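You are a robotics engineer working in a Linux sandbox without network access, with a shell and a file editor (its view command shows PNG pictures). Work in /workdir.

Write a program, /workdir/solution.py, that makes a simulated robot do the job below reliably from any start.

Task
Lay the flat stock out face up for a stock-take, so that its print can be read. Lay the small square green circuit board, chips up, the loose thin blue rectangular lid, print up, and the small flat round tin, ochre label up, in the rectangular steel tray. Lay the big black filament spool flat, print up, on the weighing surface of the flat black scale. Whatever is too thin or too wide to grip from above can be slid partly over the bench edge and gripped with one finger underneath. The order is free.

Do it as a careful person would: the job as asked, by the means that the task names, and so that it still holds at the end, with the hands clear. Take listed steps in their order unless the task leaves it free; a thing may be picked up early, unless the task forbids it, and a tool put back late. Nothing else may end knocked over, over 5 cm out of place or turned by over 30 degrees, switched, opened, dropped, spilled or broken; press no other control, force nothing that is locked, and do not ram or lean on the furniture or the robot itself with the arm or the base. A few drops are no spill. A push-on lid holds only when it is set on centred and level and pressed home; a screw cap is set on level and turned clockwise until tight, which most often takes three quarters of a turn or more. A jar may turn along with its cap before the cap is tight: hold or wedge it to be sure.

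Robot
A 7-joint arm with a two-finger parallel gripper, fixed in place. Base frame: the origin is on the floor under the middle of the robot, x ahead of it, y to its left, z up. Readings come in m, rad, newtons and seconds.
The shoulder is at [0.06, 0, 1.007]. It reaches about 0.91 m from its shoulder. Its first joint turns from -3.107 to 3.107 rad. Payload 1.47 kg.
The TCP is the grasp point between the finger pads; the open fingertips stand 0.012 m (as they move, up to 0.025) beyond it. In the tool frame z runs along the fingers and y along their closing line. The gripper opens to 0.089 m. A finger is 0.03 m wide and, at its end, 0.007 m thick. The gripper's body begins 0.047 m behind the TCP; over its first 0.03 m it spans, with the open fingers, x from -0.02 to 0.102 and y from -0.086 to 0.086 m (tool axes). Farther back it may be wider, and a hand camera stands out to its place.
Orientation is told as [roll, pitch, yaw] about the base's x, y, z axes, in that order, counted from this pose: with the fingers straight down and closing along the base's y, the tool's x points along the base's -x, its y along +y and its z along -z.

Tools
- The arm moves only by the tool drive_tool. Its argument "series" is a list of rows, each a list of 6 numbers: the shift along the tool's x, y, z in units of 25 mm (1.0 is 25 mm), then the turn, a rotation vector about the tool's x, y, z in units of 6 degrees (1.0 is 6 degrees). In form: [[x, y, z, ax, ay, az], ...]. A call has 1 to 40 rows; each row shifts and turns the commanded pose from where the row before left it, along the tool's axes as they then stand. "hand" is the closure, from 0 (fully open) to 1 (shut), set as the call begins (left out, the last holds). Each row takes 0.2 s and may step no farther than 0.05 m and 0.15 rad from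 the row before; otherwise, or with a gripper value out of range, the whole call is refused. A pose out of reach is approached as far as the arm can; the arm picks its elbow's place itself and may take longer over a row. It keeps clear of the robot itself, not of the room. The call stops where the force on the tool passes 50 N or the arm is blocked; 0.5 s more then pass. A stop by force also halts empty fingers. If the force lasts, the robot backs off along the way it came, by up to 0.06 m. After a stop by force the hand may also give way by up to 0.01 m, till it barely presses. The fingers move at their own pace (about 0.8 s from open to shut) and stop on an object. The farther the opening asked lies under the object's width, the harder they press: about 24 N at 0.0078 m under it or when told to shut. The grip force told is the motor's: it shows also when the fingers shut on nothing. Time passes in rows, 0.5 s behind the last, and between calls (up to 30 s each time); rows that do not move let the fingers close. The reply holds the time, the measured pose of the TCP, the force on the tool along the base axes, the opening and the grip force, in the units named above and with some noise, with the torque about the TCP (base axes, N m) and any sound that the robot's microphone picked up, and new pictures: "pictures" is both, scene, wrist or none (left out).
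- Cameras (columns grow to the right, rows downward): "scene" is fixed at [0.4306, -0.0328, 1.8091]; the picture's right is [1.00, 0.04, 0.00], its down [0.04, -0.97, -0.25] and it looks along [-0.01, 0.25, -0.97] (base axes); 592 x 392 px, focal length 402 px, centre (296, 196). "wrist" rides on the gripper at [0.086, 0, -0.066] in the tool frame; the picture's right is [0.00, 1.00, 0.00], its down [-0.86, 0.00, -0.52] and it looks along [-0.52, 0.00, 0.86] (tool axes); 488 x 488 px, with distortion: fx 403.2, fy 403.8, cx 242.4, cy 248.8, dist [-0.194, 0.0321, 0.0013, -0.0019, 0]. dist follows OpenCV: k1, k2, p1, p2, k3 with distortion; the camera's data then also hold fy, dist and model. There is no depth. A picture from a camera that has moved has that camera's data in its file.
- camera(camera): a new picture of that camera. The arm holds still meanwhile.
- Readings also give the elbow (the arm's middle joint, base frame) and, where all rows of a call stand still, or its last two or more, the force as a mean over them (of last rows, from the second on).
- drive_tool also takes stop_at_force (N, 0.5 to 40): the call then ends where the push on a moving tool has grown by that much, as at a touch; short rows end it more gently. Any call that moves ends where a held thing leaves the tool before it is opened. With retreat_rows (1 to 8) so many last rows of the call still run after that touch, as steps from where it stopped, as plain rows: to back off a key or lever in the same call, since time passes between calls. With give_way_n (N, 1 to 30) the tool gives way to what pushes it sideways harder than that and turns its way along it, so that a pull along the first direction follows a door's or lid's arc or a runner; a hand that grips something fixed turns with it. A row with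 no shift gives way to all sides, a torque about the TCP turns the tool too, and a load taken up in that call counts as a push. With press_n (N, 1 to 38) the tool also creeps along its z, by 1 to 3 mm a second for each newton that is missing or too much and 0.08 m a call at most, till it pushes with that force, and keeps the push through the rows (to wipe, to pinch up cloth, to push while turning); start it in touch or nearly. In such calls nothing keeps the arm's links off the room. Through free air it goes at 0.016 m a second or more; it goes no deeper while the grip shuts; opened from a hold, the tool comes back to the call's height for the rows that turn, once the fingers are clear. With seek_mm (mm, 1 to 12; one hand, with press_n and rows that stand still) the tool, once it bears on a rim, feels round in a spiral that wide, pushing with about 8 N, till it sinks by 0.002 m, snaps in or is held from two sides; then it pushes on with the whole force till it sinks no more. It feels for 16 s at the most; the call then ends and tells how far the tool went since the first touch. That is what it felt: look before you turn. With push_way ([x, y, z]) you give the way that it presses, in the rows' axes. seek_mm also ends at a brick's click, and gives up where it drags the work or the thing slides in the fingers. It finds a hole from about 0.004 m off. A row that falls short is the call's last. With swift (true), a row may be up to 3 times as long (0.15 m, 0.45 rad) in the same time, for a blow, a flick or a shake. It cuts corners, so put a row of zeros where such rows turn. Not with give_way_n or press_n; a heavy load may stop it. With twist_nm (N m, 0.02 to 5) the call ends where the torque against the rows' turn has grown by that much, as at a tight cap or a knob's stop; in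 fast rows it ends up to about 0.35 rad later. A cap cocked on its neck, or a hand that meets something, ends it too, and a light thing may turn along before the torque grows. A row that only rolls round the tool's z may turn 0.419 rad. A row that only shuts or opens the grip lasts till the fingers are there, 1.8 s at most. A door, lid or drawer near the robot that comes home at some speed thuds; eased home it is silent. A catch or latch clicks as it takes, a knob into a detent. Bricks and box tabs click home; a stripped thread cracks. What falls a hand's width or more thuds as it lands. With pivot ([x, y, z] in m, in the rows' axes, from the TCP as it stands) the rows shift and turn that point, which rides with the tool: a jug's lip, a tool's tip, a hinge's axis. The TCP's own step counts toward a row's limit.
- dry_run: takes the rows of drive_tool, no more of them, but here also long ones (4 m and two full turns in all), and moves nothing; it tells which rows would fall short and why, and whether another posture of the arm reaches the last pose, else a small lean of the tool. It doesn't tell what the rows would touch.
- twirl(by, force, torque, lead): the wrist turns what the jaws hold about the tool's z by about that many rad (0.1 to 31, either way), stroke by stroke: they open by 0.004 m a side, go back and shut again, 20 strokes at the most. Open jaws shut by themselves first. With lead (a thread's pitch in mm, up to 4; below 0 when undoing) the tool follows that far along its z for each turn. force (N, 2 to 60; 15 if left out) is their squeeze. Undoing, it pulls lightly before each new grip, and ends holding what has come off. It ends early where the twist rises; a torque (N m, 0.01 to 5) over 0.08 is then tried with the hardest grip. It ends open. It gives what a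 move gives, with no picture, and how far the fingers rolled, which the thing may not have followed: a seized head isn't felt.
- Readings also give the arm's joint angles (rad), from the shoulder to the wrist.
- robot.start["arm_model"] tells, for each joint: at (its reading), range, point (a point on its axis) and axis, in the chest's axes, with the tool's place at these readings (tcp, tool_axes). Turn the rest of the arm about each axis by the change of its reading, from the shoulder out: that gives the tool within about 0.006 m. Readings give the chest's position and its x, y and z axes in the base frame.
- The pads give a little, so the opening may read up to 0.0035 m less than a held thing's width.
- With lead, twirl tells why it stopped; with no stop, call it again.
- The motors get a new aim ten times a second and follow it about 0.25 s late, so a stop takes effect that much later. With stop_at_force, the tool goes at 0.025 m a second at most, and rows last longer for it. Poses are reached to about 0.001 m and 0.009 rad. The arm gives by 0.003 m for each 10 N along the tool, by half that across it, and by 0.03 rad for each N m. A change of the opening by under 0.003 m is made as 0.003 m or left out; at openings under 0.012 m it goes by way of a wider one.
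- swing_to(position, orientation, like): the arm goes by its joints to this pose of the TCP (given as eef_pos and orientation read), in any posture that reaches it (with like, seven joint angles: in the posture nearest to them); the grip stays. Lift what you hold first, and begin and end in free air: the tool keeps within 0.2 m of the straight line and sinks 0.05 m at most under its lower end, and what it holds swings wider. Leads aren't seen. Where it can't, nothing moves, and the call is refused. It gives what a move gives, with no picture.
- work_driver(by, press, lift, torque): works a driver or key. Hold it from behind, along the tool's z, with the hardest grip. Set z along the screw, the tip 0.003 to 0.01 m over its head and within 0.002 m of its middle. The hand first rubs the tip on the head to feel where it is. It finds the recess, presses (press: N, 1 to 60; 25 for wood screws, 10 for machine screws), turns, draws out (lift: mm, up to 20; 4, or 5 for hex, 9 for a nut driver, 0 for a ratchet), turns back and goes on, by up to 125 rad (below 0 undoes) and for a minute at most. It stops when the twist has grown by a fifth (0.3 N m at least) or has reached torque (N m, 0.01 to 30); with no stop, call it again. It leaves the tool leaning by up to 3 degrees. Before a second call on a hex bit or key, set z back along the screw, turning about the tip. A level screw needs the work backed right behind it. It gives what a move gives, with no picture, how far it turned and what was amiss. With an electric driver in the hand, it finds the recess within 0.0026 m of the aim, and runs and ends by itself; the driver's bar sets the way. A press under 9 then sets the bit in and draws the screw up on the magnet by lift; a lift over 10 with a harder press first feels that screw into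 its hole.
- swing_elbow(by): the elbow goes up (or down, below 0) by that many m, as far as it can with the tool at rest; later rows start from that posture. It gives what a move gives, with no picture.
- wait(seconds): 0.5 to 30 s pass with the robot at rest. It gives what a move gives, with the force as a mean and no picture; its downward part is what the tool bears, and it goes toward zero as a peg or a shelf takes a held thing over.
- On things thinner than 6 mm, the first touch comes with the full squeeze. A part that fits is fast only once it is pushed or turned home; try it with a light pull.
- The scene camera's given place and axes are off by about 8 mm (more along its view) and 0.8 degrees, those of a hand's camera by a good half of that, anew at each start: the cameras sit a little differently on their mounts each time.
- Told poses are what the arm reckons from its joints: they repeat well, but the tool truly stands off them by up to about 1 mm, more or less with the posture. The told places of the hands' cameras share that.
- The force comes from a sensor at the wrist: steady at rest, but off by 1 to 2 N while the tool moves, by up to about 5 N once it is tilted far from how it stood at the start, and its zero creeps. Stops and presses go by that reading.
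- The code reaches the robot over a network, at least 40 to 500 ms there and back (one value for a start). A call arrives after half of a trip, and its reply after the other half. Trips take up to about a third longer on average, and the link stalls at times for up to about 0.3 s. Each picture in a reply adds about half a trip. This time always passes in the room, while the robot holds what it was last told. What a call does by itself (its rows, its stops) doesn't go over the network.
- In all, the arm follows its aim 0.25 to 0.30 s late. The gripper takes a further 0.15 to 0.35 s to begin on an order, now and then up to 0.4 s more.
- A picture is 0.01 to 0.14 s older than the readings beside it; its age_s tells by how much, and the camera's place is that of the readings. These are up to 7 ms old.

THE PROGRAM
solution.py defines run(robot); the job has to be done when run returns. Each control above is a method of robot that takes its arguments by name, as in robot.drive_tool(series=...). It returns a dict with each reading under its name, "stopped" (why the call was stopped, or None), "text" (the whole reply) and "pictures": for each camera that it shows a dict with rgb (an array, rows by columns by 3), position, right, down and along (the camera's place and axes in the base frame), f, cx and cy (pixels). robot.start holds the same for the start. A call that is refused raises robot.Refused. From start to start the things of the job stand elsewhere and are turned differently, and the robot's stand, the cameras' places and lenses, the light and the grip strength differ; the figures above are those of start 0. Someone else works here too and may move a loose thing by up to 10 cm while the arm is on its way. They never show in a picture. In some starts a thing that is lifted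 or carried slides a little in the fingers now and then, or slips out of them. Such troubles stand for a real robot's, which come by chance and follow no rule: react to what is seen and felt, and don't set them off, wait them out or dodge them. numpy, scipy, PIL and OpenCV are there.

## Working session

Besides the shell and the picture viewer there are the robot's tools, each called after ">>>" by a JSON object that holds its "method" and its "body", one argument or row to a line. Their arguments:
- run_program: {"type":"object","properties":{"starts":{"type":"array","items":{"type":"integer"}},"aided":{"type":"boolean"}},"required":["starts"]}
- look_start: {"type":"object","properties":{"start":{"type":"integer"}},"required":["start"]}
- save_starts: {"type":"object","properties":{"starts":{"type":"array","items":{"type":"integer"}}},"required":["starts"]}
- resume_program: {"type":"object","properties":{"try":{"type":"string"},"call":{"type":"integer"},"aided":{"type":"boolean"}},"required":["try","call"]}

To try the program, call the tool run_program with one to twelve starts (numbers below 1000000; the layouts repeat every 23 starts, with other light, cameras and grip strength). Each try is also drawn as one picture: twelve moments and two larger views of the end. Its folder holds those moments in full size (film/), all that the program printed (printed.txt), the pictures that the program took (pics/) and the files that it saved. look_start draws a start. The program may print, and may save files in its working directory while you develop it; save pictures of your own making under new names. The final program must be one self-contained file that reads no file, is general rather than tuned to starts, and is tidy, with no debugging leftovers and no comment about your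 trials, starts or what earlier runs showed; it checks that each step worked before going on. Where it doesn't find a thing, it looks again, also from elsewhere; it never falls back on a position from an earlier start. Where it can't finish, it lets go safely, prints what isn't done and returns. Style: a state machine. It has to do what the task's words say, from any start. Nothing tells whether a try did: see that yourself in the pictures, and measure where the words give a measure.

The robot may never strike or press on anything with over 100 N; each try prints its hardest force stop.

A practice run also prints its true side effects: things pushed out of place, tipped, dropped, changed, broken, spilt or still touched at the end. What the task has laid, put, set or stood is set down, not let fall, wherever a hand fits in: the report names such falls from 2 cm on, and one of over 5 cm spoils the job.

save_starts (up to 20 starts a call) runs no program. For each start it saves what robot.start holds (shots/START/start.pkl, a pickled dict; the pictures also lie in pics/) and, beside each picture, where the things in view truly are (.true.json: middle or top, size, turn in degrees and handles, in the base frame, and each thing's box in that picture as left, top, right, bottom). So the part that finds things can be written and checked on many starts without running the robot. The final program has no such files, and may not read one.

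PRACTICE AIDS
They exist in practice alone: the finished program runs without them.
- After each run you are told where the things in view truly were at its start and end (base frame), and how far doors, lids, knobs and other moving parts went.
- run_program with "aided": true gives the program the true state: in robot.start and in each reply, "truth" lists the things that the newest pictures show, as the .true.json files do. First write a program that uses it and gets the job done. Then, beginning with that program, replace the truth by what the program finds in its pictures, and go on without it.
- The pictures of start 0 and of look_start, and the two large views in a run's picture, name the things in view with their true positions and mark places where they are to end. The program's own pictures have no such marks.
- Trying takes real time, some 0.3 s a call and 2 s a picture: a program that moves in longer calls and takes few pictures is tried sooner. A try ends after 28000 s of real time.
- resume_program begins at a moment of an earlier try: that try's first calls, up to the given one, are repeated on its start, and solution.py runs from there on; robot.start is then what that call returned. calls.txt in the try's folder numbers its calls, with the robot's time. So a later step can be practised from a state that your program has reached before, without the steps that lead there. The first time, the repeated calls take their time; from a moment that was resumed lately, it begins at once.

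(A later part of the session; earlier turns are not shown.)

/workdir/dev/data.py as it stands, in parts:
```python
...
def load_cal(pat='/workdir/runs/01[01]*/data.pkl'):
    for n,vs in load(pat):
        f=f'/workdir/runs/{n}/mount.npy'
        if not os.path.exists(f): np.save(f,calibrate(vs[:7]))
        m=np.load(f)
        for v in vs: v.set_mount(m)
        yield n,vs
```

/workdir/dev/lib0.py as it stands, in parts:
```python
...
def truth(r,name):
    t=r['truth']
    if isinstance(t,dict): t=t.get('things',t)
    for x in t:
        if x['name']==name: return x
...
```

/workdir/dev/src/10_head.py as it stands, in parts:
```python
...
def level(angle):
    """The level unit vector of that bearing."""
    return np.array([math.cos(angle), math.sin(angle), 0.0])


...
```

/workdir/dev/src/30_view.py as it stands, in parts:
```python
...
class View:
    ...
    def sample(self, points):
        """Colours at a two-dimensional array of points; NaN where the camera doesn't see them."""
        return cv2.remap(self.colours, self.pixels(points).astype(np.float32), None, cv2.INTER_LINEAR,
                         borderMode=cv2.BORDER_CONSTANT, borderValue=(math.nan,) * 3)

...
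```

```bash
cd /workdir; cat dev/src/10_head.py dev/src/20_arm.py
```

```text
"""Lay the flat stock out face up: board, lid and tin in the tray, the spool on the scale.

Things are found with the hand's camera, whose mounting is first calibrated from the pictures.
The spool is gripped across its wall, one finger in the hub. The lid is slid over the bench edge
and pinched by its faces. The board and the tin are gripped from above. A state machine (Job)
looks again before each grip, checks each step and repeats what has not worked.
"""
import itertools
import math
from dataclasses import dataclass, replace

import cv2
import numpy as np
from scipy.optimize import least_squares
from scipy.spatial.transform import Rotation

BENCH = 0.76            # height of the bench top; lengths are in m, angles in rad
JAW_SPAN = 0.0887
UP = np.array([0.0, 0.0, 1.0])
FINGERS_DOWN = np.diag([-1.0, 1.0, -1.0])


class Setback(Exception):
    """A step did not work; the state machine lets go safely and looks again."""


# ---------------------------------------------------------------- geometry

def unit(vector):
    return np.asarray(vector, float) / np.linalg.norm(vector)


def wrap(angle, period=2 * math.pi):
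    return (angle + period / 2) % period - period / 2


def level(angle):
    """The level unit vector of that bearing."""
    return np.array([math.cos(angle), math.sin(angle), 0.0])


def bearing(vector):
    return math.atan2(vector[1], vector[0])


def at_height(points, z):
    points = np.asarray(points, float)[..., :2]
    return np.concatenate([points, np.full(points.shape[:-1] + (1,), z)], axis=-1)


def rotation(vector):
    return cv2.Rodrigues(np.asarray(vector, float))[0]


def rotation_vector(matrix):
    return Rotation.from_matrix(matrix).as_rotvec()


def hand_axes(heading, tilt=0.0):
    """Tool axes with the camera toward the heading and the fingers tilted that way from plumb."""
    x = level(heading) * math.cos(tilt) + UP * math.sin(tilt)
    z = level(heading) * math.sin(tilt) - UP * math.cos(tilt)
    return np.column_stack([x, np.cross(z, x), z])


@dataclass(frozen=True)
class Pose:
    """A place and three axes (as columns) in the base frame."""
    p: np.ndarray
    axes: np.ndarray

    def shifted(self, by):
        return Pose(self.p + by, self.axes)

    def raised_to(self, z):
        return Pose(at_height(self.p, z), self.axes)

    def to_world(self, points):
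        return self.p + np.asarray(points) @ self.axes.T

    def to_local(self, points):
        return (np.asarray(points) - self.p) @ self.axes

    def steps_to(self, goal, step, turn):
        """Evenly spaced poses on the straight way to the goal, the goal included."""
        spin = rotation_vector(self.axes.T @ goal.axes)
        count = math.ceil(max(np.linalg.norm(goal.p - self.p) / step, np.linalg.norm(spin) / turn, 1))
        return [Pose(self.p + (goal.p - self.p) * i / count, self.axes @ rotation(spin * i / count))
                for i in range(1, count + 1)]


def steps_along(start, poses, step, turn):
    path = [start]
    for pose in poses:
        path += path[-1].steps_to(pose, step, turn)
    return path[1:]


# ---------------------------------------------------------------- the arm

def tip_length(opening):
    """How far the fingertips stand beyond the TCP; the linkage draws them back as it opens."""
    return float(np.interp(opening, [0, 0.027, 0.049, 0.062, 0.075, JAW_SPAN],
                           [0.025, 0.025, 0.023, 0.0205, 0.017, 0.0125]))


def finger_corners(opening, side):
    """Corners of one finger's thin end, shank and knuckle, in the tool frame."""
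    tip = tip_length(opening)
    return np.array([[x, side * (opening / 2 + y), tip - back] for x in (-0.016, 0.016)
                     for back, thick in ((0, 0.007), (0.012, 0.013), (0.04, 0.02), (0.065, 0.05))
                     for y in (0, thick)])


class Kinematics:
    """Postures of the arm, and how clear they keep of the robot's own stand."""
    PLATE = np.array([[-0.12, -0.13, 0.66], [0.18, 0.22, 0.74]])
    MAST = np.array([-0.08, 0.18])
    HAND_BALLS = np.array([[0, y, z, 0.036] for y in (-0.022, 0.022) for z in (-0.07, -0.115)]
                          + [[0, 0, z, 0.042] for z in (-0.16, -0.21, -0.25)]
                          + [[0.09, 0, -0.078, 0.026], [-0.04, 0, -0.097, 0.024]])

    def __init__(self, start):
        model, chest = start["arm_model"], np.array(start["chest position"])
        self.at = np.array(model["at"])
        self.low, self.high = np.array(model["range"]).T
        self.points = np.array(model["point"]) + chest
        self.axes = np.array([unit(axis) for axis in model["axis"]])
        self.tool = Pose(np.array(model["tcp"]) + chest,
                         Rotation.from_matrix(np.array(model["tool_axes"]).T).as_matrix())
        self.shoulder = self.points[0]

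    def forward(self, joints):
        """The tool's pose, and a point on each joint's axis with that axis."""
        turn, shift, points, axes = np.eye(3), np.zeros(3), [], []
        for point, axis, angle in zip(self.points, self.axes, joints - self.at):
            points.append(turn @ point + shift)
            axes.append(turn @ axis)
            turn = turn @ rotation(axis * angle)
            shift = points[-1] - turn @ point
        return Pose(turn @ self.tool.p + shift, turn @ self.tool.axes), np.array(points), np.array(axes)

    def solve(self, goal, joints):
        """The posture near the given one that reaches the goal well within the joints' ranges."""
        low, high = self.low + 0.15, self.high - 0.15
        low[3] = 0.55       # short of the stretched elbow
        joints = np.clip(joints, low, high)
        for _ in range(25):
            pose, points, axes = self.forward(joints)
            error = np.r_[goal.p - pose.p, 0.3 * rotation_vector(goal.axes @ pose.axes.T)]
            if np.linalg.norm(error) < 5e-4:
                return joints
            jacobian = np.vstack([np.cross(axes, pose.p - points).T, 0.3 * axes.T])
            for _ in range(2):
                change = jacobian.T @ np.linalg.solve(jacobian @ jacobian.T + 2e-4 * np.eye(6), error)
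                jacobian = jacobian * ~((joints <= low) & (change < 0) | (joints >= high) & (change > 0))
            joints = np.clip(joints + change * min(1, 0.5 / (np.abs(change).max() + 1e-9)), low, high)
        return None

    def postures(self, goal):
        """Elbow-up postures that reach the goal, with the wrist bent either way."""
        wrist = goal.p - 0.25 * goal.axes[:, 2] - self.shoulder
        elbow = float(np.interp(np.linalg.norm(wrist), [0.2, 0.4, 0.55, 0.7], [2.8, 2.2, 1.6, 1.0]))
        lean = math.atan2(np.linalg.norm(wrist[:2]), wrist[2]) - elbow / 2 + 0.1
        forearm = rotation(UP * bearing(wrist)) @ rotation([0, lean + elbow, 0])
        z, x = forearm.T @ goal.axes[:, 2], -goal.axes[:, 0]
        found = []
        for side in (1, -1):
            twist, bend = bearing(side * z), side * math.acos(np.clip(z[2], -1, 1))
            roll = bearing((forearm @ rotation(UP * twist) @ rotation([0, bend, 0])).T @ x)
            joints = self.solve(goal, np.array([bearing(wrist), lean, 0, elbow, twist, bend, roll]))
            if joints is not None and abs(joints[2]) < 1.0:
                found.append(joints)
        return sorted(found, key=self.strain)

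    def follow(self, poses, joints):
        """The postures on the straight ways through the poses; None if one is out of reach."""
        path = []
        for pose in steps_along(self.forward(joints)[0], poses, 0.05, 0.25):
            joints = self.solve(pose, joints)
            if joints is None:
                return None
            path.append(joints)
        return path

    def strain(self, joints):
        """Grows from 0 as joints come near the ends of their ranges and the elbow straightens."""
        room = np.minimum(joints - self.low, self.high - joints)
        return float(np.sum(np.maximum(0, 1 - room / 1.2) ** 2) + 0.03 * joints[4] ** 2)

    def balls(self, joints):
        """Balls (x, y, z, radius) that cover the hand, the wrist and the forearm."""
        pose, points, axes = self.forward(joints)
        hand = np.c_[pose.to_world(self.HAND_BALLS[:, :3]), self.HAND_BALLS[:, 3]]
        wrist = [[*(points[5] + axes[5] * side), 0.046] for side in (-0.055, 0, 0.055)]
        forearm = [[*(points[5] + (points[3] - points[5]) * part), 0.075] for part in (0.3, 0.6, 1)]
        return np.vstack([hand, wrist, forearm])

    def stand_clearance(self, joints):
        balls = self.balls(joints)
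        centres, (low, high) = balls[:, :3], self.PLATE
        plate = np.linalg.norm(centres - np.clip(centres, low, high), axis=1)
        mast = np.linalg.norm(centres[:, :2] - self.MAST, axis=1) - 0.03
        column = np.linalg.norm(centres - np.clip(centres, self.shoulder - UP, self.shoulder), axis=1) - 0.08
        return float((np.minimum.reduce([plate, mast, column]) - balls[:, 3]).min())


class Arm:
    """The robot's controls, in terms of poses in the base frame."""
    FREE_AIR = BENCH + 0.22

    def __init__(self, robot):
        self.robot = robot
        self.model = Kinematics(robot.start)
        self._read(robot.start)

    def _read(self, reply):
        self.pose = Pose(np.array(reply["eef_pos"], float),
                         Rotation.from_euler("xyz", reply["orientation"]).as_matrix() @ FINGERS_DOWN)
        self.joints = np.array(reply["joint angles"], float)
        self.opening = reply["grip_width"]
        self.force = np.array(reply["ft_force"], float)
        return reply["stopped"]

    def _rows(self, poses, step, turn):
        path = [self.pose] + steps_along(self.pose, poses, step, turn)
        return [np.r_[a.to_local(b.p) / 0.025, rotation_vector(a.axes.T @ b.axes) / math.radians(6)].tolist()
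                for a, b in zip(path, path[1:])]

    def drive(self, *poses, step=0.03, turn=0.1, **options):
        """Go straight through the poses; returns why the arm stopped early, or None."""
        rows = self._rows(poses, step, turn)
        for first in range(0, len(rows), 40):
            stopped = self._read(self.robot.drive_tool(series=rows[first:first + 40], **options))
            if stopped:
                return stopped
        return None

    def go(self, *poses, **options):
        """Like drive, for ways that have to be free."""
        stopped = self.drive(*poses, **options)
        if stopped:
            raise Setback(stopped)
        if np.linalg.norm(self.pose.p - poses[-1].p) > 0.008:
            raise Setback("the arm fell short")

    def can_drive(self, *poses):
        answer = self.robot.dry_run(series=self._rows(poses, 1.0, 2.0))
        return not answer.get("would fall short", "").startswith("row")

    def hold_still(self, rows=3, **options):
        return self._read(self.robot.drive_tool(series=[[0.0] * 6] * rows, **options))

    def set_opening(self, opening):
        return self.hold_still(5, hand=float(np.clip(1 - opening / JAW_SPAN, 0, 1)))

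    def rise(self, z):
        """Straight up, drawing in toward the shoulder where the arm is nearly stretched."""
        if self.pose.p[2] < z - 0.01:
            top = self.pose.raised_to(z)
            if self.model.follow([top], self.joints) is None:
                top = top.shifted(-0.03 * self.pose.axes[:, 2])
            self.drive(top, step=0.04)

    def swing(self, pose, joints):
        orientation = Rotation.from_matrix(pose.axes @ FINGERS_DOWN).as_euler("xyz")
        try:
            stopped = self._read(self.robot.swing_to(position=pose.p.tolist(), orientation=orientation.tolist(),
                                                     like=joints.tolist()))
        except self.robot.Refused as refusal:
            raise Setback(str(refusal)) from None
        if stopped:
            raise Setback(stopped)

    def travel(self, pose, joints):
        """Go to the pose in that posture, by way of free air over the bench."""
        self.rise(self.FREE_AIR)
        above = pose.raised_to(max(pose.p[2], self.FREE_AIR))
        way_up = self.model.follow([above], joints)
        self.swing(above, joints if way_up is None else way_up[-1])
        if above.p[2] > pose.p[2]:
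            self.go(pose)
```

```bash
cd /workdir; cat dev/src/30_view.py dev/collect.py dev/data.py dev/mp.py
```

```text
# ---------------------------------------------------------------- the hand's camera

CAMERA_AT = np.array([0.086, 0.0, -0.066])      # in the tool frame
CAMERA_TILT = 0.545                             # with the fingers tilted so far it looks straight down


def camera_pose(target, distance, heading, tilt=CAMERA_TILT):
    """The tool pose at which the camera looks at the target from that distance."""
    axes = hand_axes(heading, tilt)
    along = axes @ np.array([-math.sin(CAMERA_TILT), 0, math.cos(CAMERA_TILT)])
    return Pose(target - along * distance - axes @ CAMERA_AT, axes)


def mounted(camera, mount):
    """The camera's true pose; mount holds its shift and its turn from the told one."""
    return Pose(camera.to_world(mount[:3]), camera.axes @ rotation(mount[3:]))


class View:
    """A picture of the hand's camera, read at points of the base frame."""

    def __init__(self, picture, hand, opening, mount):
        self.rgb = np.ascontiguousarray(picture["rgb"], np.uint8)
        self.told = Pose(np.array(picture["position"], float),
                         np.column_stack([picture["right"], picture["down"], picture["along"]]))
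        self.focal = np.array([picture["f"], picture.get("fy", picture["f"])], float)
        self.centre = np.array([picture["cx"], picture["cy"]], float)
        self.lens = np.array(picture.get("dist", [0] * 5), float)
        self.hand, self.opening = hand, opening
        self.set_mount(mount)

    def set_mount(self, mount):
        """Also masks the fingers, and scales the colours so that the bench top is a neutral 1."""
        self.camera = mounted(self.told, mount)
        self.clear = np.full(self.rgb.shape[:2], 255, np.uint8)
        for side in (-1, 1):
            corners = finger_corners(self.opening, side)
            for part in (corners[corners[:, 2] >= -0.03], corners[corners[:, 2] < -0.005]):
                outline = cv2.convexHull(self.pixels(self.hand.to_world(part), 1.2).astype(np.int32))
                cv2.fillConvexPoly(self.clear, outline, 0)
        self.clear = cv2.erode(self.clear, np.ones((9, 9), np.uint8))
        smooth = cv2.GaussianBlur(self.rgb.astype(np.float32), (0, 0), 0.7)
        colours = smooth[::3, ::3][self.clear[::3, ::3] > 0]
        pale = colours[colours.min(1) > 0.65 * colours.max(1)]
        bright = pale[pale.sum(1) >= 0.55 * np.percentile(pale.sum(1), 97)]
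        self.white = np.median(bright, axis=0)
        self.colours = smooth / self.white
        self.colours[self.clear == 0] = np.nan

    def pixels(self, points, limit=None):
        local = self.camera.to_local(points)
        xy = local[..., :2] / np.maximum(local[..., 2:], 1e-3)
        x, y = np.moveaxis(np.clip(xy, -(limit or 1.5), limit or 1.5), -1, 0)
        k1, k2, p1, p2, k3 = self.lens
        r2 = x * x + y * y
        bend = 1 + r2 * (k1 + r2 * (k2 + r2 * k3))
        bent = np.stack([x * bend + 2 * p1 * x * y + p2 * (r2 + 2 * x * x),
                         y * bend + 2 * p2 * x * y + p1 * (r2 + 2 * y * y)], axis=-1)
        return np.where((r2 < 1.2)[..., None] | bool(limit), bent * self.focal + self.centre, -99)

    def rays(self, pixels):
        """Unit directions of the pixels, in the camera's axes."""
        matrix = np.array([[self.focal[0], 0, self.centre[0]], [0, self.focal[1], self.centre[1]], [0, 0, 1]])
        xy = cv2.undistortPoints(np.asarray(pixels, float).reshape(-1, 1, 2), matrix, self.lens)[:, 0]
        rays = np.c_[xy, np.ones(len(xy))]
        return rays / np.linalg.norm(rays, axis=1, keepdims=True)

    def sample(self, points):
        """Colours at a two-dimensional array of points; NaN where the camera doesn't see them."""
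        return cv2.remap(self.colours, self.pixels(points).astype(np.float32), None, cv2.INTER_LINEAR,
                         borderMode=cv2.BORDER_CONSTANT, borderValue=(math.nan,) * 3)

    def grain(self, point):
        """The size of a pixel at that point."""
        return float(np.linalg.norm(point - self.camera.p) / self.focal[0])


def finger_marks(views):
    """Where the open fingers show: (point of the tool, pixel axis, reading) for tips and inner corners."""
    view, marks = views[0], []
    brightest = np.max([cv2.blur(each.rgb, (3, 3)).max(2) / each.white.max() for each in views], axis=0)
    _, patches = cv2.connectedComponents(cv2.morphologyEx((brightest < 0.5).astype(np.uint8), cv2.MORPH_OPEN,
                                                          np.ones((5, 5), np.uint8)))
    for side in (-1, 1):
        tip, corner, shank = np.array([[0.0147, 0.0485, 0.012], [-0.0135, 0.0443, 0.0105], [0, 0.0443, 0]]) * [1, side, 1]
        seen = view.pixels(view.hand.to_world([tip, corner, shank]))
        column, row = np.clip(seen[2], 0, np.array(patches.shape[::-1]) - 1).astype(int)
        rows, columns = np.nonzero((patches == patches[row, column]) & (patches > 0))
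        if len(rows):
            found = [(tip, 1, rows.min()), (corner, 0, -side * (-side * columns).max())]
            marks += [mark for mark, told in zip(found, (seen[0, 1], seen[1, 0])) if abs(mark[2] - told) < 55]
    return marks


def calibrate(views):
    """The camera mounting at which rays to features seen in two views meet, and the fingers show in place."""
    marks = finger_marks(views)
    sift, features, pairs = cv2.SIFT_create(contrastThreshold=0.02), [], []
    for view in views:
        keys, descriptors = sift.detectAndCompute(cv2.cvtColor(view.rgb, cv2.COLOR_RGB2GRAY), view.clear)
        if len(keys) > 10:
            features.append((view.told, view.rays([key.pt for key in keys]), descriptors))
    for (camera_a, rays_a, a), (camera_b, rays_b, b) in itertools.combinations(features, 2):
        matches = np.array([(best.queryIdx, best.trainIdx) for best, second in cv2.BFMatcher().knnMatch(a, b, k=2)
                            if best.distance < 0.75 * second.distance])
        if len(matches) >= 8 and np.linalg.norm(camera_a.p - camera_b.p) > 0.03:
            pairs.append((camera_a, rays_a[matches[:, 0]], camera_b, rays_b[matches[:, 1]]))

    def misfits(mount):
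        view = views[0]
        view.camera = mounted(view.told, mount)
        errors = [[0.6 * (view.pixels(view.hand.to_world(point))[axis] - reading)] for point, axis, reading in marks]
        for camera_a, rays_a, camera_b, rays_b in pairs:
            a, b = mounted(camera_a, mount), mounted(camera_b, mount)
            base, along_a, along_b = b.p - a.p, rays_a @ a.axes.T, rays_b @ b.axes.T
            spread = np.linalg.norm(np.c_[np.cross(base, along_a), np.cross(base, along_b)], axis=1)
            errors.append(400 * (np.cross(along_a, along_b) @ base) / spread / (1 + len(rays_a) / 50) ** 0.5)
        return np.concatenate(errors + [mount / np.repeat([0.01, 0.02], 3)])

    mount = np.zeros(6)
    for tolerance in (3.0, 1.0, 0.3):
        mount = least_squares(misfits, mount, loss="cauchy", f_scale=tolerance, x_scale=0.01).x
    return mount


import pickle
CAMERA_TILT=0.545
def run(robot):
    arm=Arm(robot); m=arm.model; out=[]; T={t['name']:t for t in robot.start['truth']}
    def shot(tag):
        r=robot.camera(camera='wrist'); out.append(dict(tag=tag,pic=r['pictures']['wrist'],p=arm.pose.p,axes=arm.pose.axes,w=arm.opening,q=arm.joints,truth=r['truth']))
        T.update({t['name']:t for t in r['truth']})
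    def view(tag,target,dist,heading,tilt,alt=(0,)):
        for extra in alt:
            ax=hand_axes(heading,tilt+extra); al=ax@unit([-0.5183,0,0.8552])
            pose=Pose(np.array(target)-al*dist-ax@np.array([0.086,0,-0.066]),ax)
            qs=[q for q in m.postures(pose) if m.stand_clearance(q)>0.02]
            if qs:
                try: arm.travel(pose,qs[0]); shot(tag)
                except Setback as e: print(tag,'setback',e)
                return
        print(tag,'unreachable')
    sh=at_height(m.shoulder,BENCH)
    for az in (-20,15,50,85):
        a=math.radians(az); view('sweep',sh+level(a)*0.56,0.55,a,CAMERA_TILT)
    a=math.radians(30); c=sh+level(a)*0.6
    view('cal',c,0.36,a+1.5,0.25); view('cal',c,0.36,a-1.5,0.25); view('cal',c,0.36,a,0.9)
    for n,d in (('kitchen scale pan',0.36),('black filament spool',0.27),('screw box lid',0.26),('flux tin',0.26),('power board',0.26),('steel charging tray',0.32)):
        t=T[n]; c=np.array(t.get('centre',t.get('top'))); c[2]=t['foot_top_z'][1] if 'foot_top_z' in t else c[2]
        view(n,c,d,bearing(c-sh),CAMERA_TILT,(0,0.2,0.4))
    arm.rise(1.1)
    pickle.dump(dict(views=out,scene=robot.start['pictures']['scene']),open('data.pkl','wb'))
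import glob,pickle,sys,time,os
src=''.join(open(f).read() for f in sorted(glob.glob('/workdir/dev/src/*.py')))
exec(compile(src,'src','exec'))
np.set_printoptions(precision=4,suppress=True,linewidth=170)
def load(pat='/workdir/runs/01[01]*/data.pkl'):
    for f in sorted(glob.glob(pat)):
        d=pickle.load(open(f,'rb')); vs=[]
        for v in d['views']:
            V=View(v['pic'],Pose(v['p'],v['axes']),v['w'],np.zeros(6)); V.tag=v['tag']; V.truth={t['name']:t for t in v.get('truth',[])}; vs.append(V)
        yield f.split('/')[-2],vs
def load_cal(pat='/workdir/runs/01[01]*/data.pkl'):
    for n,vs in load(pat):
        f=f'/workdir/runs/{n}/mount.npy'
        if not os.path.exists(f): np.save(f,calibrate(vs[:7]))
        m=np.load(f)
        for v in vs: v.set_mount(m)
        yield n,vs
import sys,glob,cv2,numpy as np
# usage: mp.py out cols scale files...
out,cols,sc=sys.argv[1],int(sys.argv[2]),float(sys.argv[3])
ims=[]
for f in sys.argv[4:]:
    im=cv2.imread(f); im=cv2.resize(im,None,fx=sc,fy=sc,interpolation=cv2.INTER_CUBIC if sc>1 else cv2.INTER_AREA)
    cv2.putText(im,f.split('/')[-1][:-4],(5,15),0,0.5,(0,255,255),1); ims.append(im)
H=max(i.shape[0] for i in ims);W=max(i.shape[1] for i in ims)
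ims=[cv2.copyMakeBorder(i,0,H-i.shape[0],0,W-i.shape[1],0) for i in ims]
while len(ims)%cols: ims.append(ims[0]*0)
cv2.imwrite(out,np.vstack([np.hstack(ims[i:i+cols]) for i in range(0,len(ims),cols)]))
```

```bash
cd /workdir; ls runs/011_start0 runs/011_start0/pics; python dev/mp.py dev/m1.png 5 0.7 runs/011_start0/pics/*wrist.png
```

```text
runs/011_start0:
calls.txt
data.pkl
film
film.png
mount.npy
pics
printed.txt
solution.py

runs/011_start0/pics:
000_scene.json
000_scene.png
000_wrist.json
000_wrist.png
002_wrist.json
002_wrist.png
005_wrist.json
005_wrist.png
007_wrist.json
007_wrist.png
010_wrist.json
010_wrist.png
012_wrist.json
012_wrist.png
015_wrist.json
015_wrist.png
017_wrist.json
017_wrist.png
020_wrist.json
020_wrist.png
022_wrist.json
022_wrist.png
026_wrist.json
026_wrist.png
030_wrist.json
030_wrist.png
035_wrist.json
035_wrist.png
039_wrist.json
039_wrist.png
```

View /workdir/dev/m1.png

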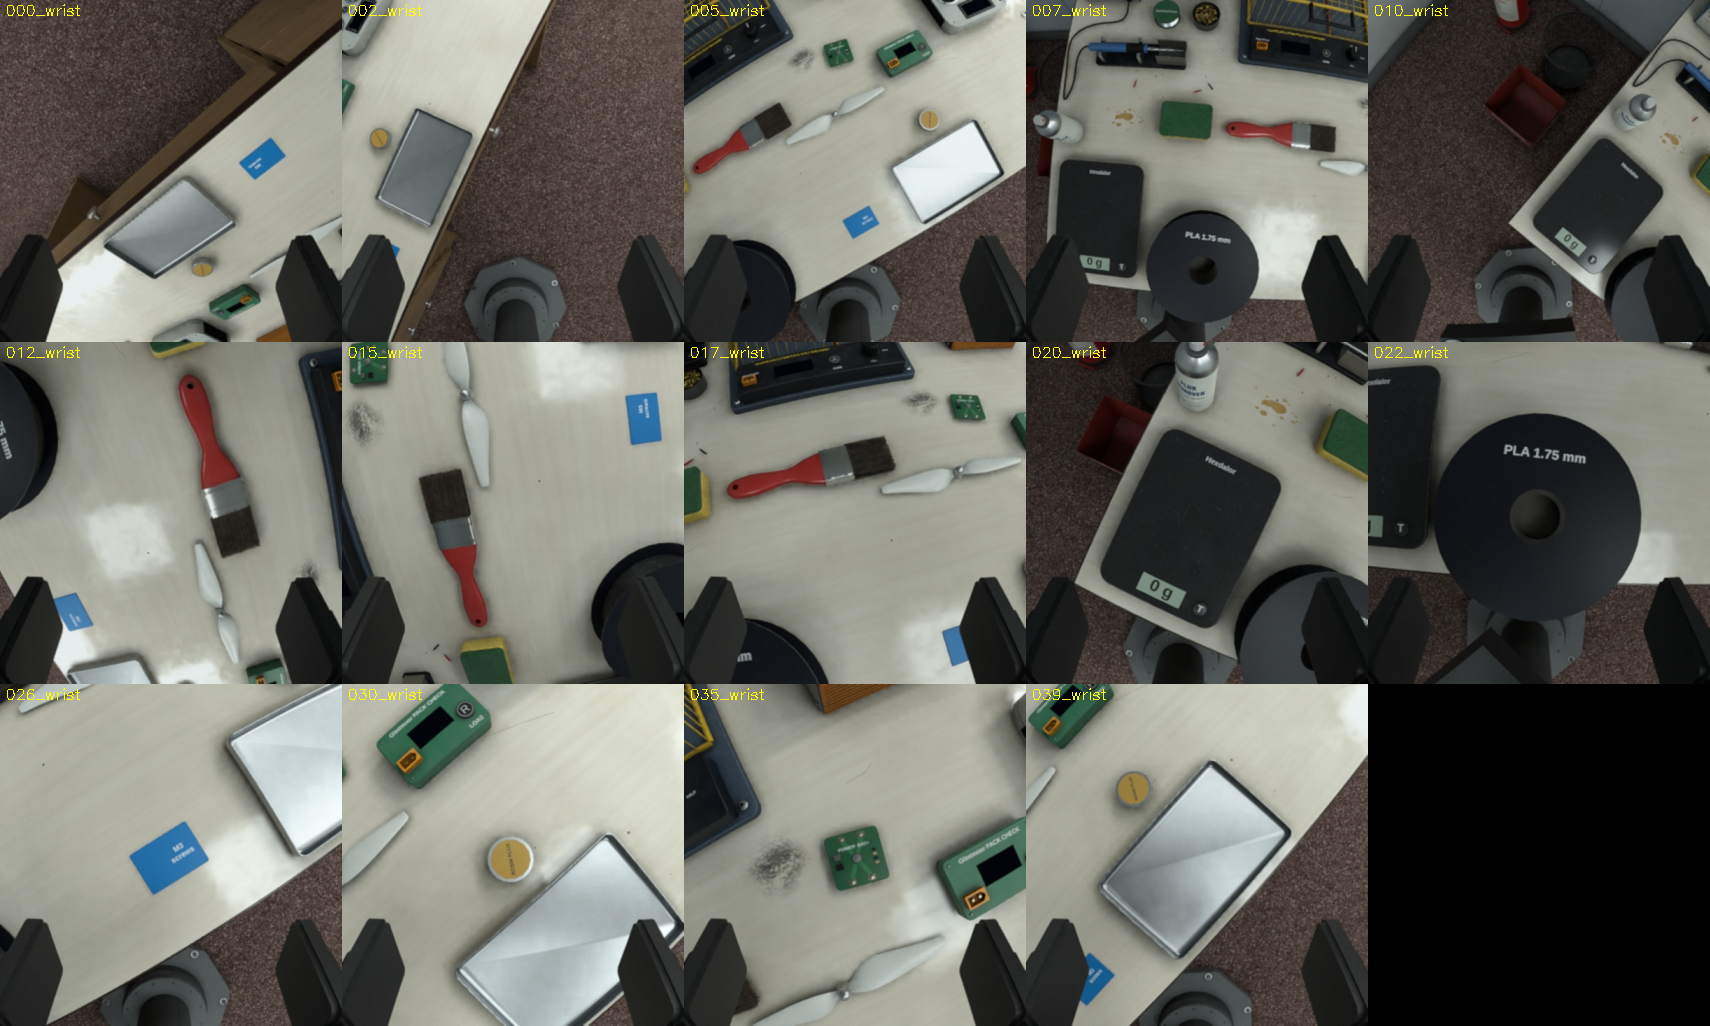

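```bash
cd /workdir/dev; cat > t6.py <<'EOF'
from data import *
import collections
S=collections.defaultdict(list)
first=True
for n,vs in load_cal():
    T={}
    for v in vs: T.update(v.truth)
    if first:
        for k in ('power board','steel charging tray','screw box lid','flux tin','black filament spool','kitchen scale pan'): print(T[k])
        print(list(T)); first=False
    for v in vs:
        for k,t in v.truth.items():
            if k not in ('power board','steel charging tray','screw box lid','flux tin','black filament spool','kitchen scale pan'): continue
            c=np.array(t.get('centre',t.get('top'))); c[2]=t['foot_top_z'][1] if 'foot_top_z' in t else c[2]
            r={'black filament spool':(0.04,0.09),'kitchen scale pan':(0,0.06),'steel charging tray':(0,0.05)}.get(k,(0,0.014))
            g=np.array([[c+level(a)*q for a in np.linspace(0,6.2,30)] for q in np.linspace(*r,8)])
            col=v.sample(g).reshape(-1,3)
            if np.isnan(col).mean()<0.2: S[k].append(np.nanmedian(col,0))
    print(n,[np.round(v.white).astype(int).tolist() for v in vs[:5]])
for k,a in S.items():
    a=np.array(a); print(k,len(a)); print('  rgb',np.percentile(a,[0,5,50,95,100],axis=0).round(2).tolist())
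    ch=a/a.sum(1,keepdims=True); print('  chr',np.percentile(ch,[0,5,50,95,100],axis=0).round(2).tolist())
EOF
python t6.py
```

```text
{'name': 'power board', 'centre': [0.817, 0.072, 0.765], 'size': [0.05, 0.05, 0.01], 'yaw': 140.0, 'tilt': 0, 'foot_top_z': [0.76, 0.77]}
{'name': 'steel charging tray', 'centre': [0.866, -0.067, 0.767], 'size': [0.2, 0.13, 0.014], 'yaw': -143.0, 'tilt': 0, 'foot_top_z': [0.76, 0.774]}
{'name': 'screw box lid', 'centre': [0.587, 0.106, 0.761], 'size': [0.06, 0.042, 0.001], 'yaw': -45.0, 'tilt': 0, 'foot_top_z': [0.76, 0.761]}
{'name': 'flux tin', 'centre': [0.698, 0.19, 0.767], 'size': [0.042, 0.042, 0.015], 'yaw': -60.0, 'tilt': 0, 'foot_top_z': [0.76, 0.775]}
{'name': 'black filament spool', 'centre': [0.444, 0.314, 0.79], 'size': [0.2, 0.2, 0.06], 'yaw': -125.0, 'tilt': 0, 'foot_top_z': [0.76, 0.82]}
{'name': 'kitchen scale pan', 'top': [0.306, 0.497, 0.778], 'size': [0.146, 0.14], 'yaw': -45.0}
['power board', 'steel charging tray', 'screw box lid', 'flux tin', 'black filament spool', 'kitchen scale pan', 'flux remover button', 'kitchen scale tare button', 'paint brush', 'sponge', 'wire offcut', 'white propeller', 'kitchen scale', 'iron rest', 'flux remover can', 'battery checker', 'soldering iron', 'checker load key', 'radio throttle stick', 'radio arm key', 'radio power key', 'radio transmitter', 'radio roll stick', 'long cable small plug']
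010_start13 [[192, 183, 173], [192, 183, 174], [164, 156, 147], [163, 155, 148], [207, 197, 187]]
010_start17 [[169, 163, 152], [152, 147, 137], [153, 147, 136], [130, 125, 115], [149, 145, 135]]
011_start0 [[195, 197, 182], [173, 174, 161], [158, 159, 147], [139, 141, 131], [159, 161, 149]]
011_start14 [[203, 192, 166], [178, 168, 145], [164, 155, 134], [164, 156, 136], [187, 177, 153]]
011_start16 [[195, 189, 186], [155, 151, 148], [151, 147, 144], [141, 136, 132], [158, 153, 150]]
011_start2 [[139, 134, 121], [144, 138, 124], [132, 125, 112], [100, 87, 80], [136, 129, 115]]
011_start20 [[179, 173, 160], [166, 160, 148], [142, 137, 125], [150, 145, 133], [169, 163, 152]]
011_start5 [[206, 197, 184], [183, 175, 164], [175, 167, 155], [154, 147, 136], [187, 178, 167]]
011_start8 [[249, 237, 223], [216, 207, 194], [180, 172, 161], [165, 159, 149], [208, 199, 187]]
power board 45
  rgb [[0.23, 0.4, 0.34], [0.25, 0.44, 0.35], [0.3, 0.52, 0.42], [0.46, 0.65, 0.57], [0.67, 0.79, 0.78]]
  chr [[0.23, 0.36, 0.34], [0.23, 0.38, 0.34], [0.25, 0.41, 0.34], [0.28, 0.43, 0.35], [0.3, 0.43, 0.35]]
steel charging tray 28
  rgb [[0.4, 0.43, 0.46], [0.49, 0.53, 0.58], [0.94, 0.98, 1.04], [1.34, 1.39, 1.51], [1.51, 1.58, 1.71]]
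  chr [[0.31, 0.33, 0.35], [0.31, 0.33, 0.35], [0.31, 0.33, 0.36], [0.32, 0.33, 0.36], [0.32, 0.33, 0.36]]
screw box lid 41
  rgb [[0.13, 0.54, 0.93], [0.15, 0.56, 0.94], [0.25, 0.66, 1.06], [0.46, 0.79, 1.19], [0.58, 0.88, 1.37]]
  chr [[0.08, 0.32, 0.46], [0.09, 0.32, 0.48], [0.13, 0.33, 0.54], [0.19, 0.34, 0.57], [0.21, 0.34, 0.58]]
flux tin 49
  rgb [[0.74, 0.59, 0.29], [0.76, 0.63, 0.32], [0.88, 0.74, 0.43], [0.99, 0.86, 0.6], [1.05, 0.91, 0.63]]
  chr [[0.4, 0.35, 0.18], [0.41, 0.35, 0.19], [0.43, 0.36, 0.21], [0.45, 0.37, 0.24], [0.46, 0.37, 0.25]]
black filament spool 22
  rgb [[0.12, 0.13, 0.16], [0.14, 0.15, 0.19], [0.2, 0.21, 0.25], [0.31, 0.33, 0.38], [0.35, 0.37, 0.42]]
  chr [[0.28, 0.31, 0.37], [0.29, 0.31, 0.37], [0.3, 0.32, 0.38], [0.31, 0.32, 0.4], [0.31, 0.32, 0.4]]
kitchen scale pan 25
  rgb [[0.16, 0.17, 0.19], [0.16, 0.17, 0.19], [0.2, 0.2, 0.23], [0.26, 0.27, 0.29], [0.27, 0.28, 0.31]]
  chr [[0.3, 0.32, 0.35], [0.31, 0.32, 0.35], [0.31, 0.33, 0.36], [0.32, 0.33, 0.37], [0.32, 0.33, 0.37]]
```

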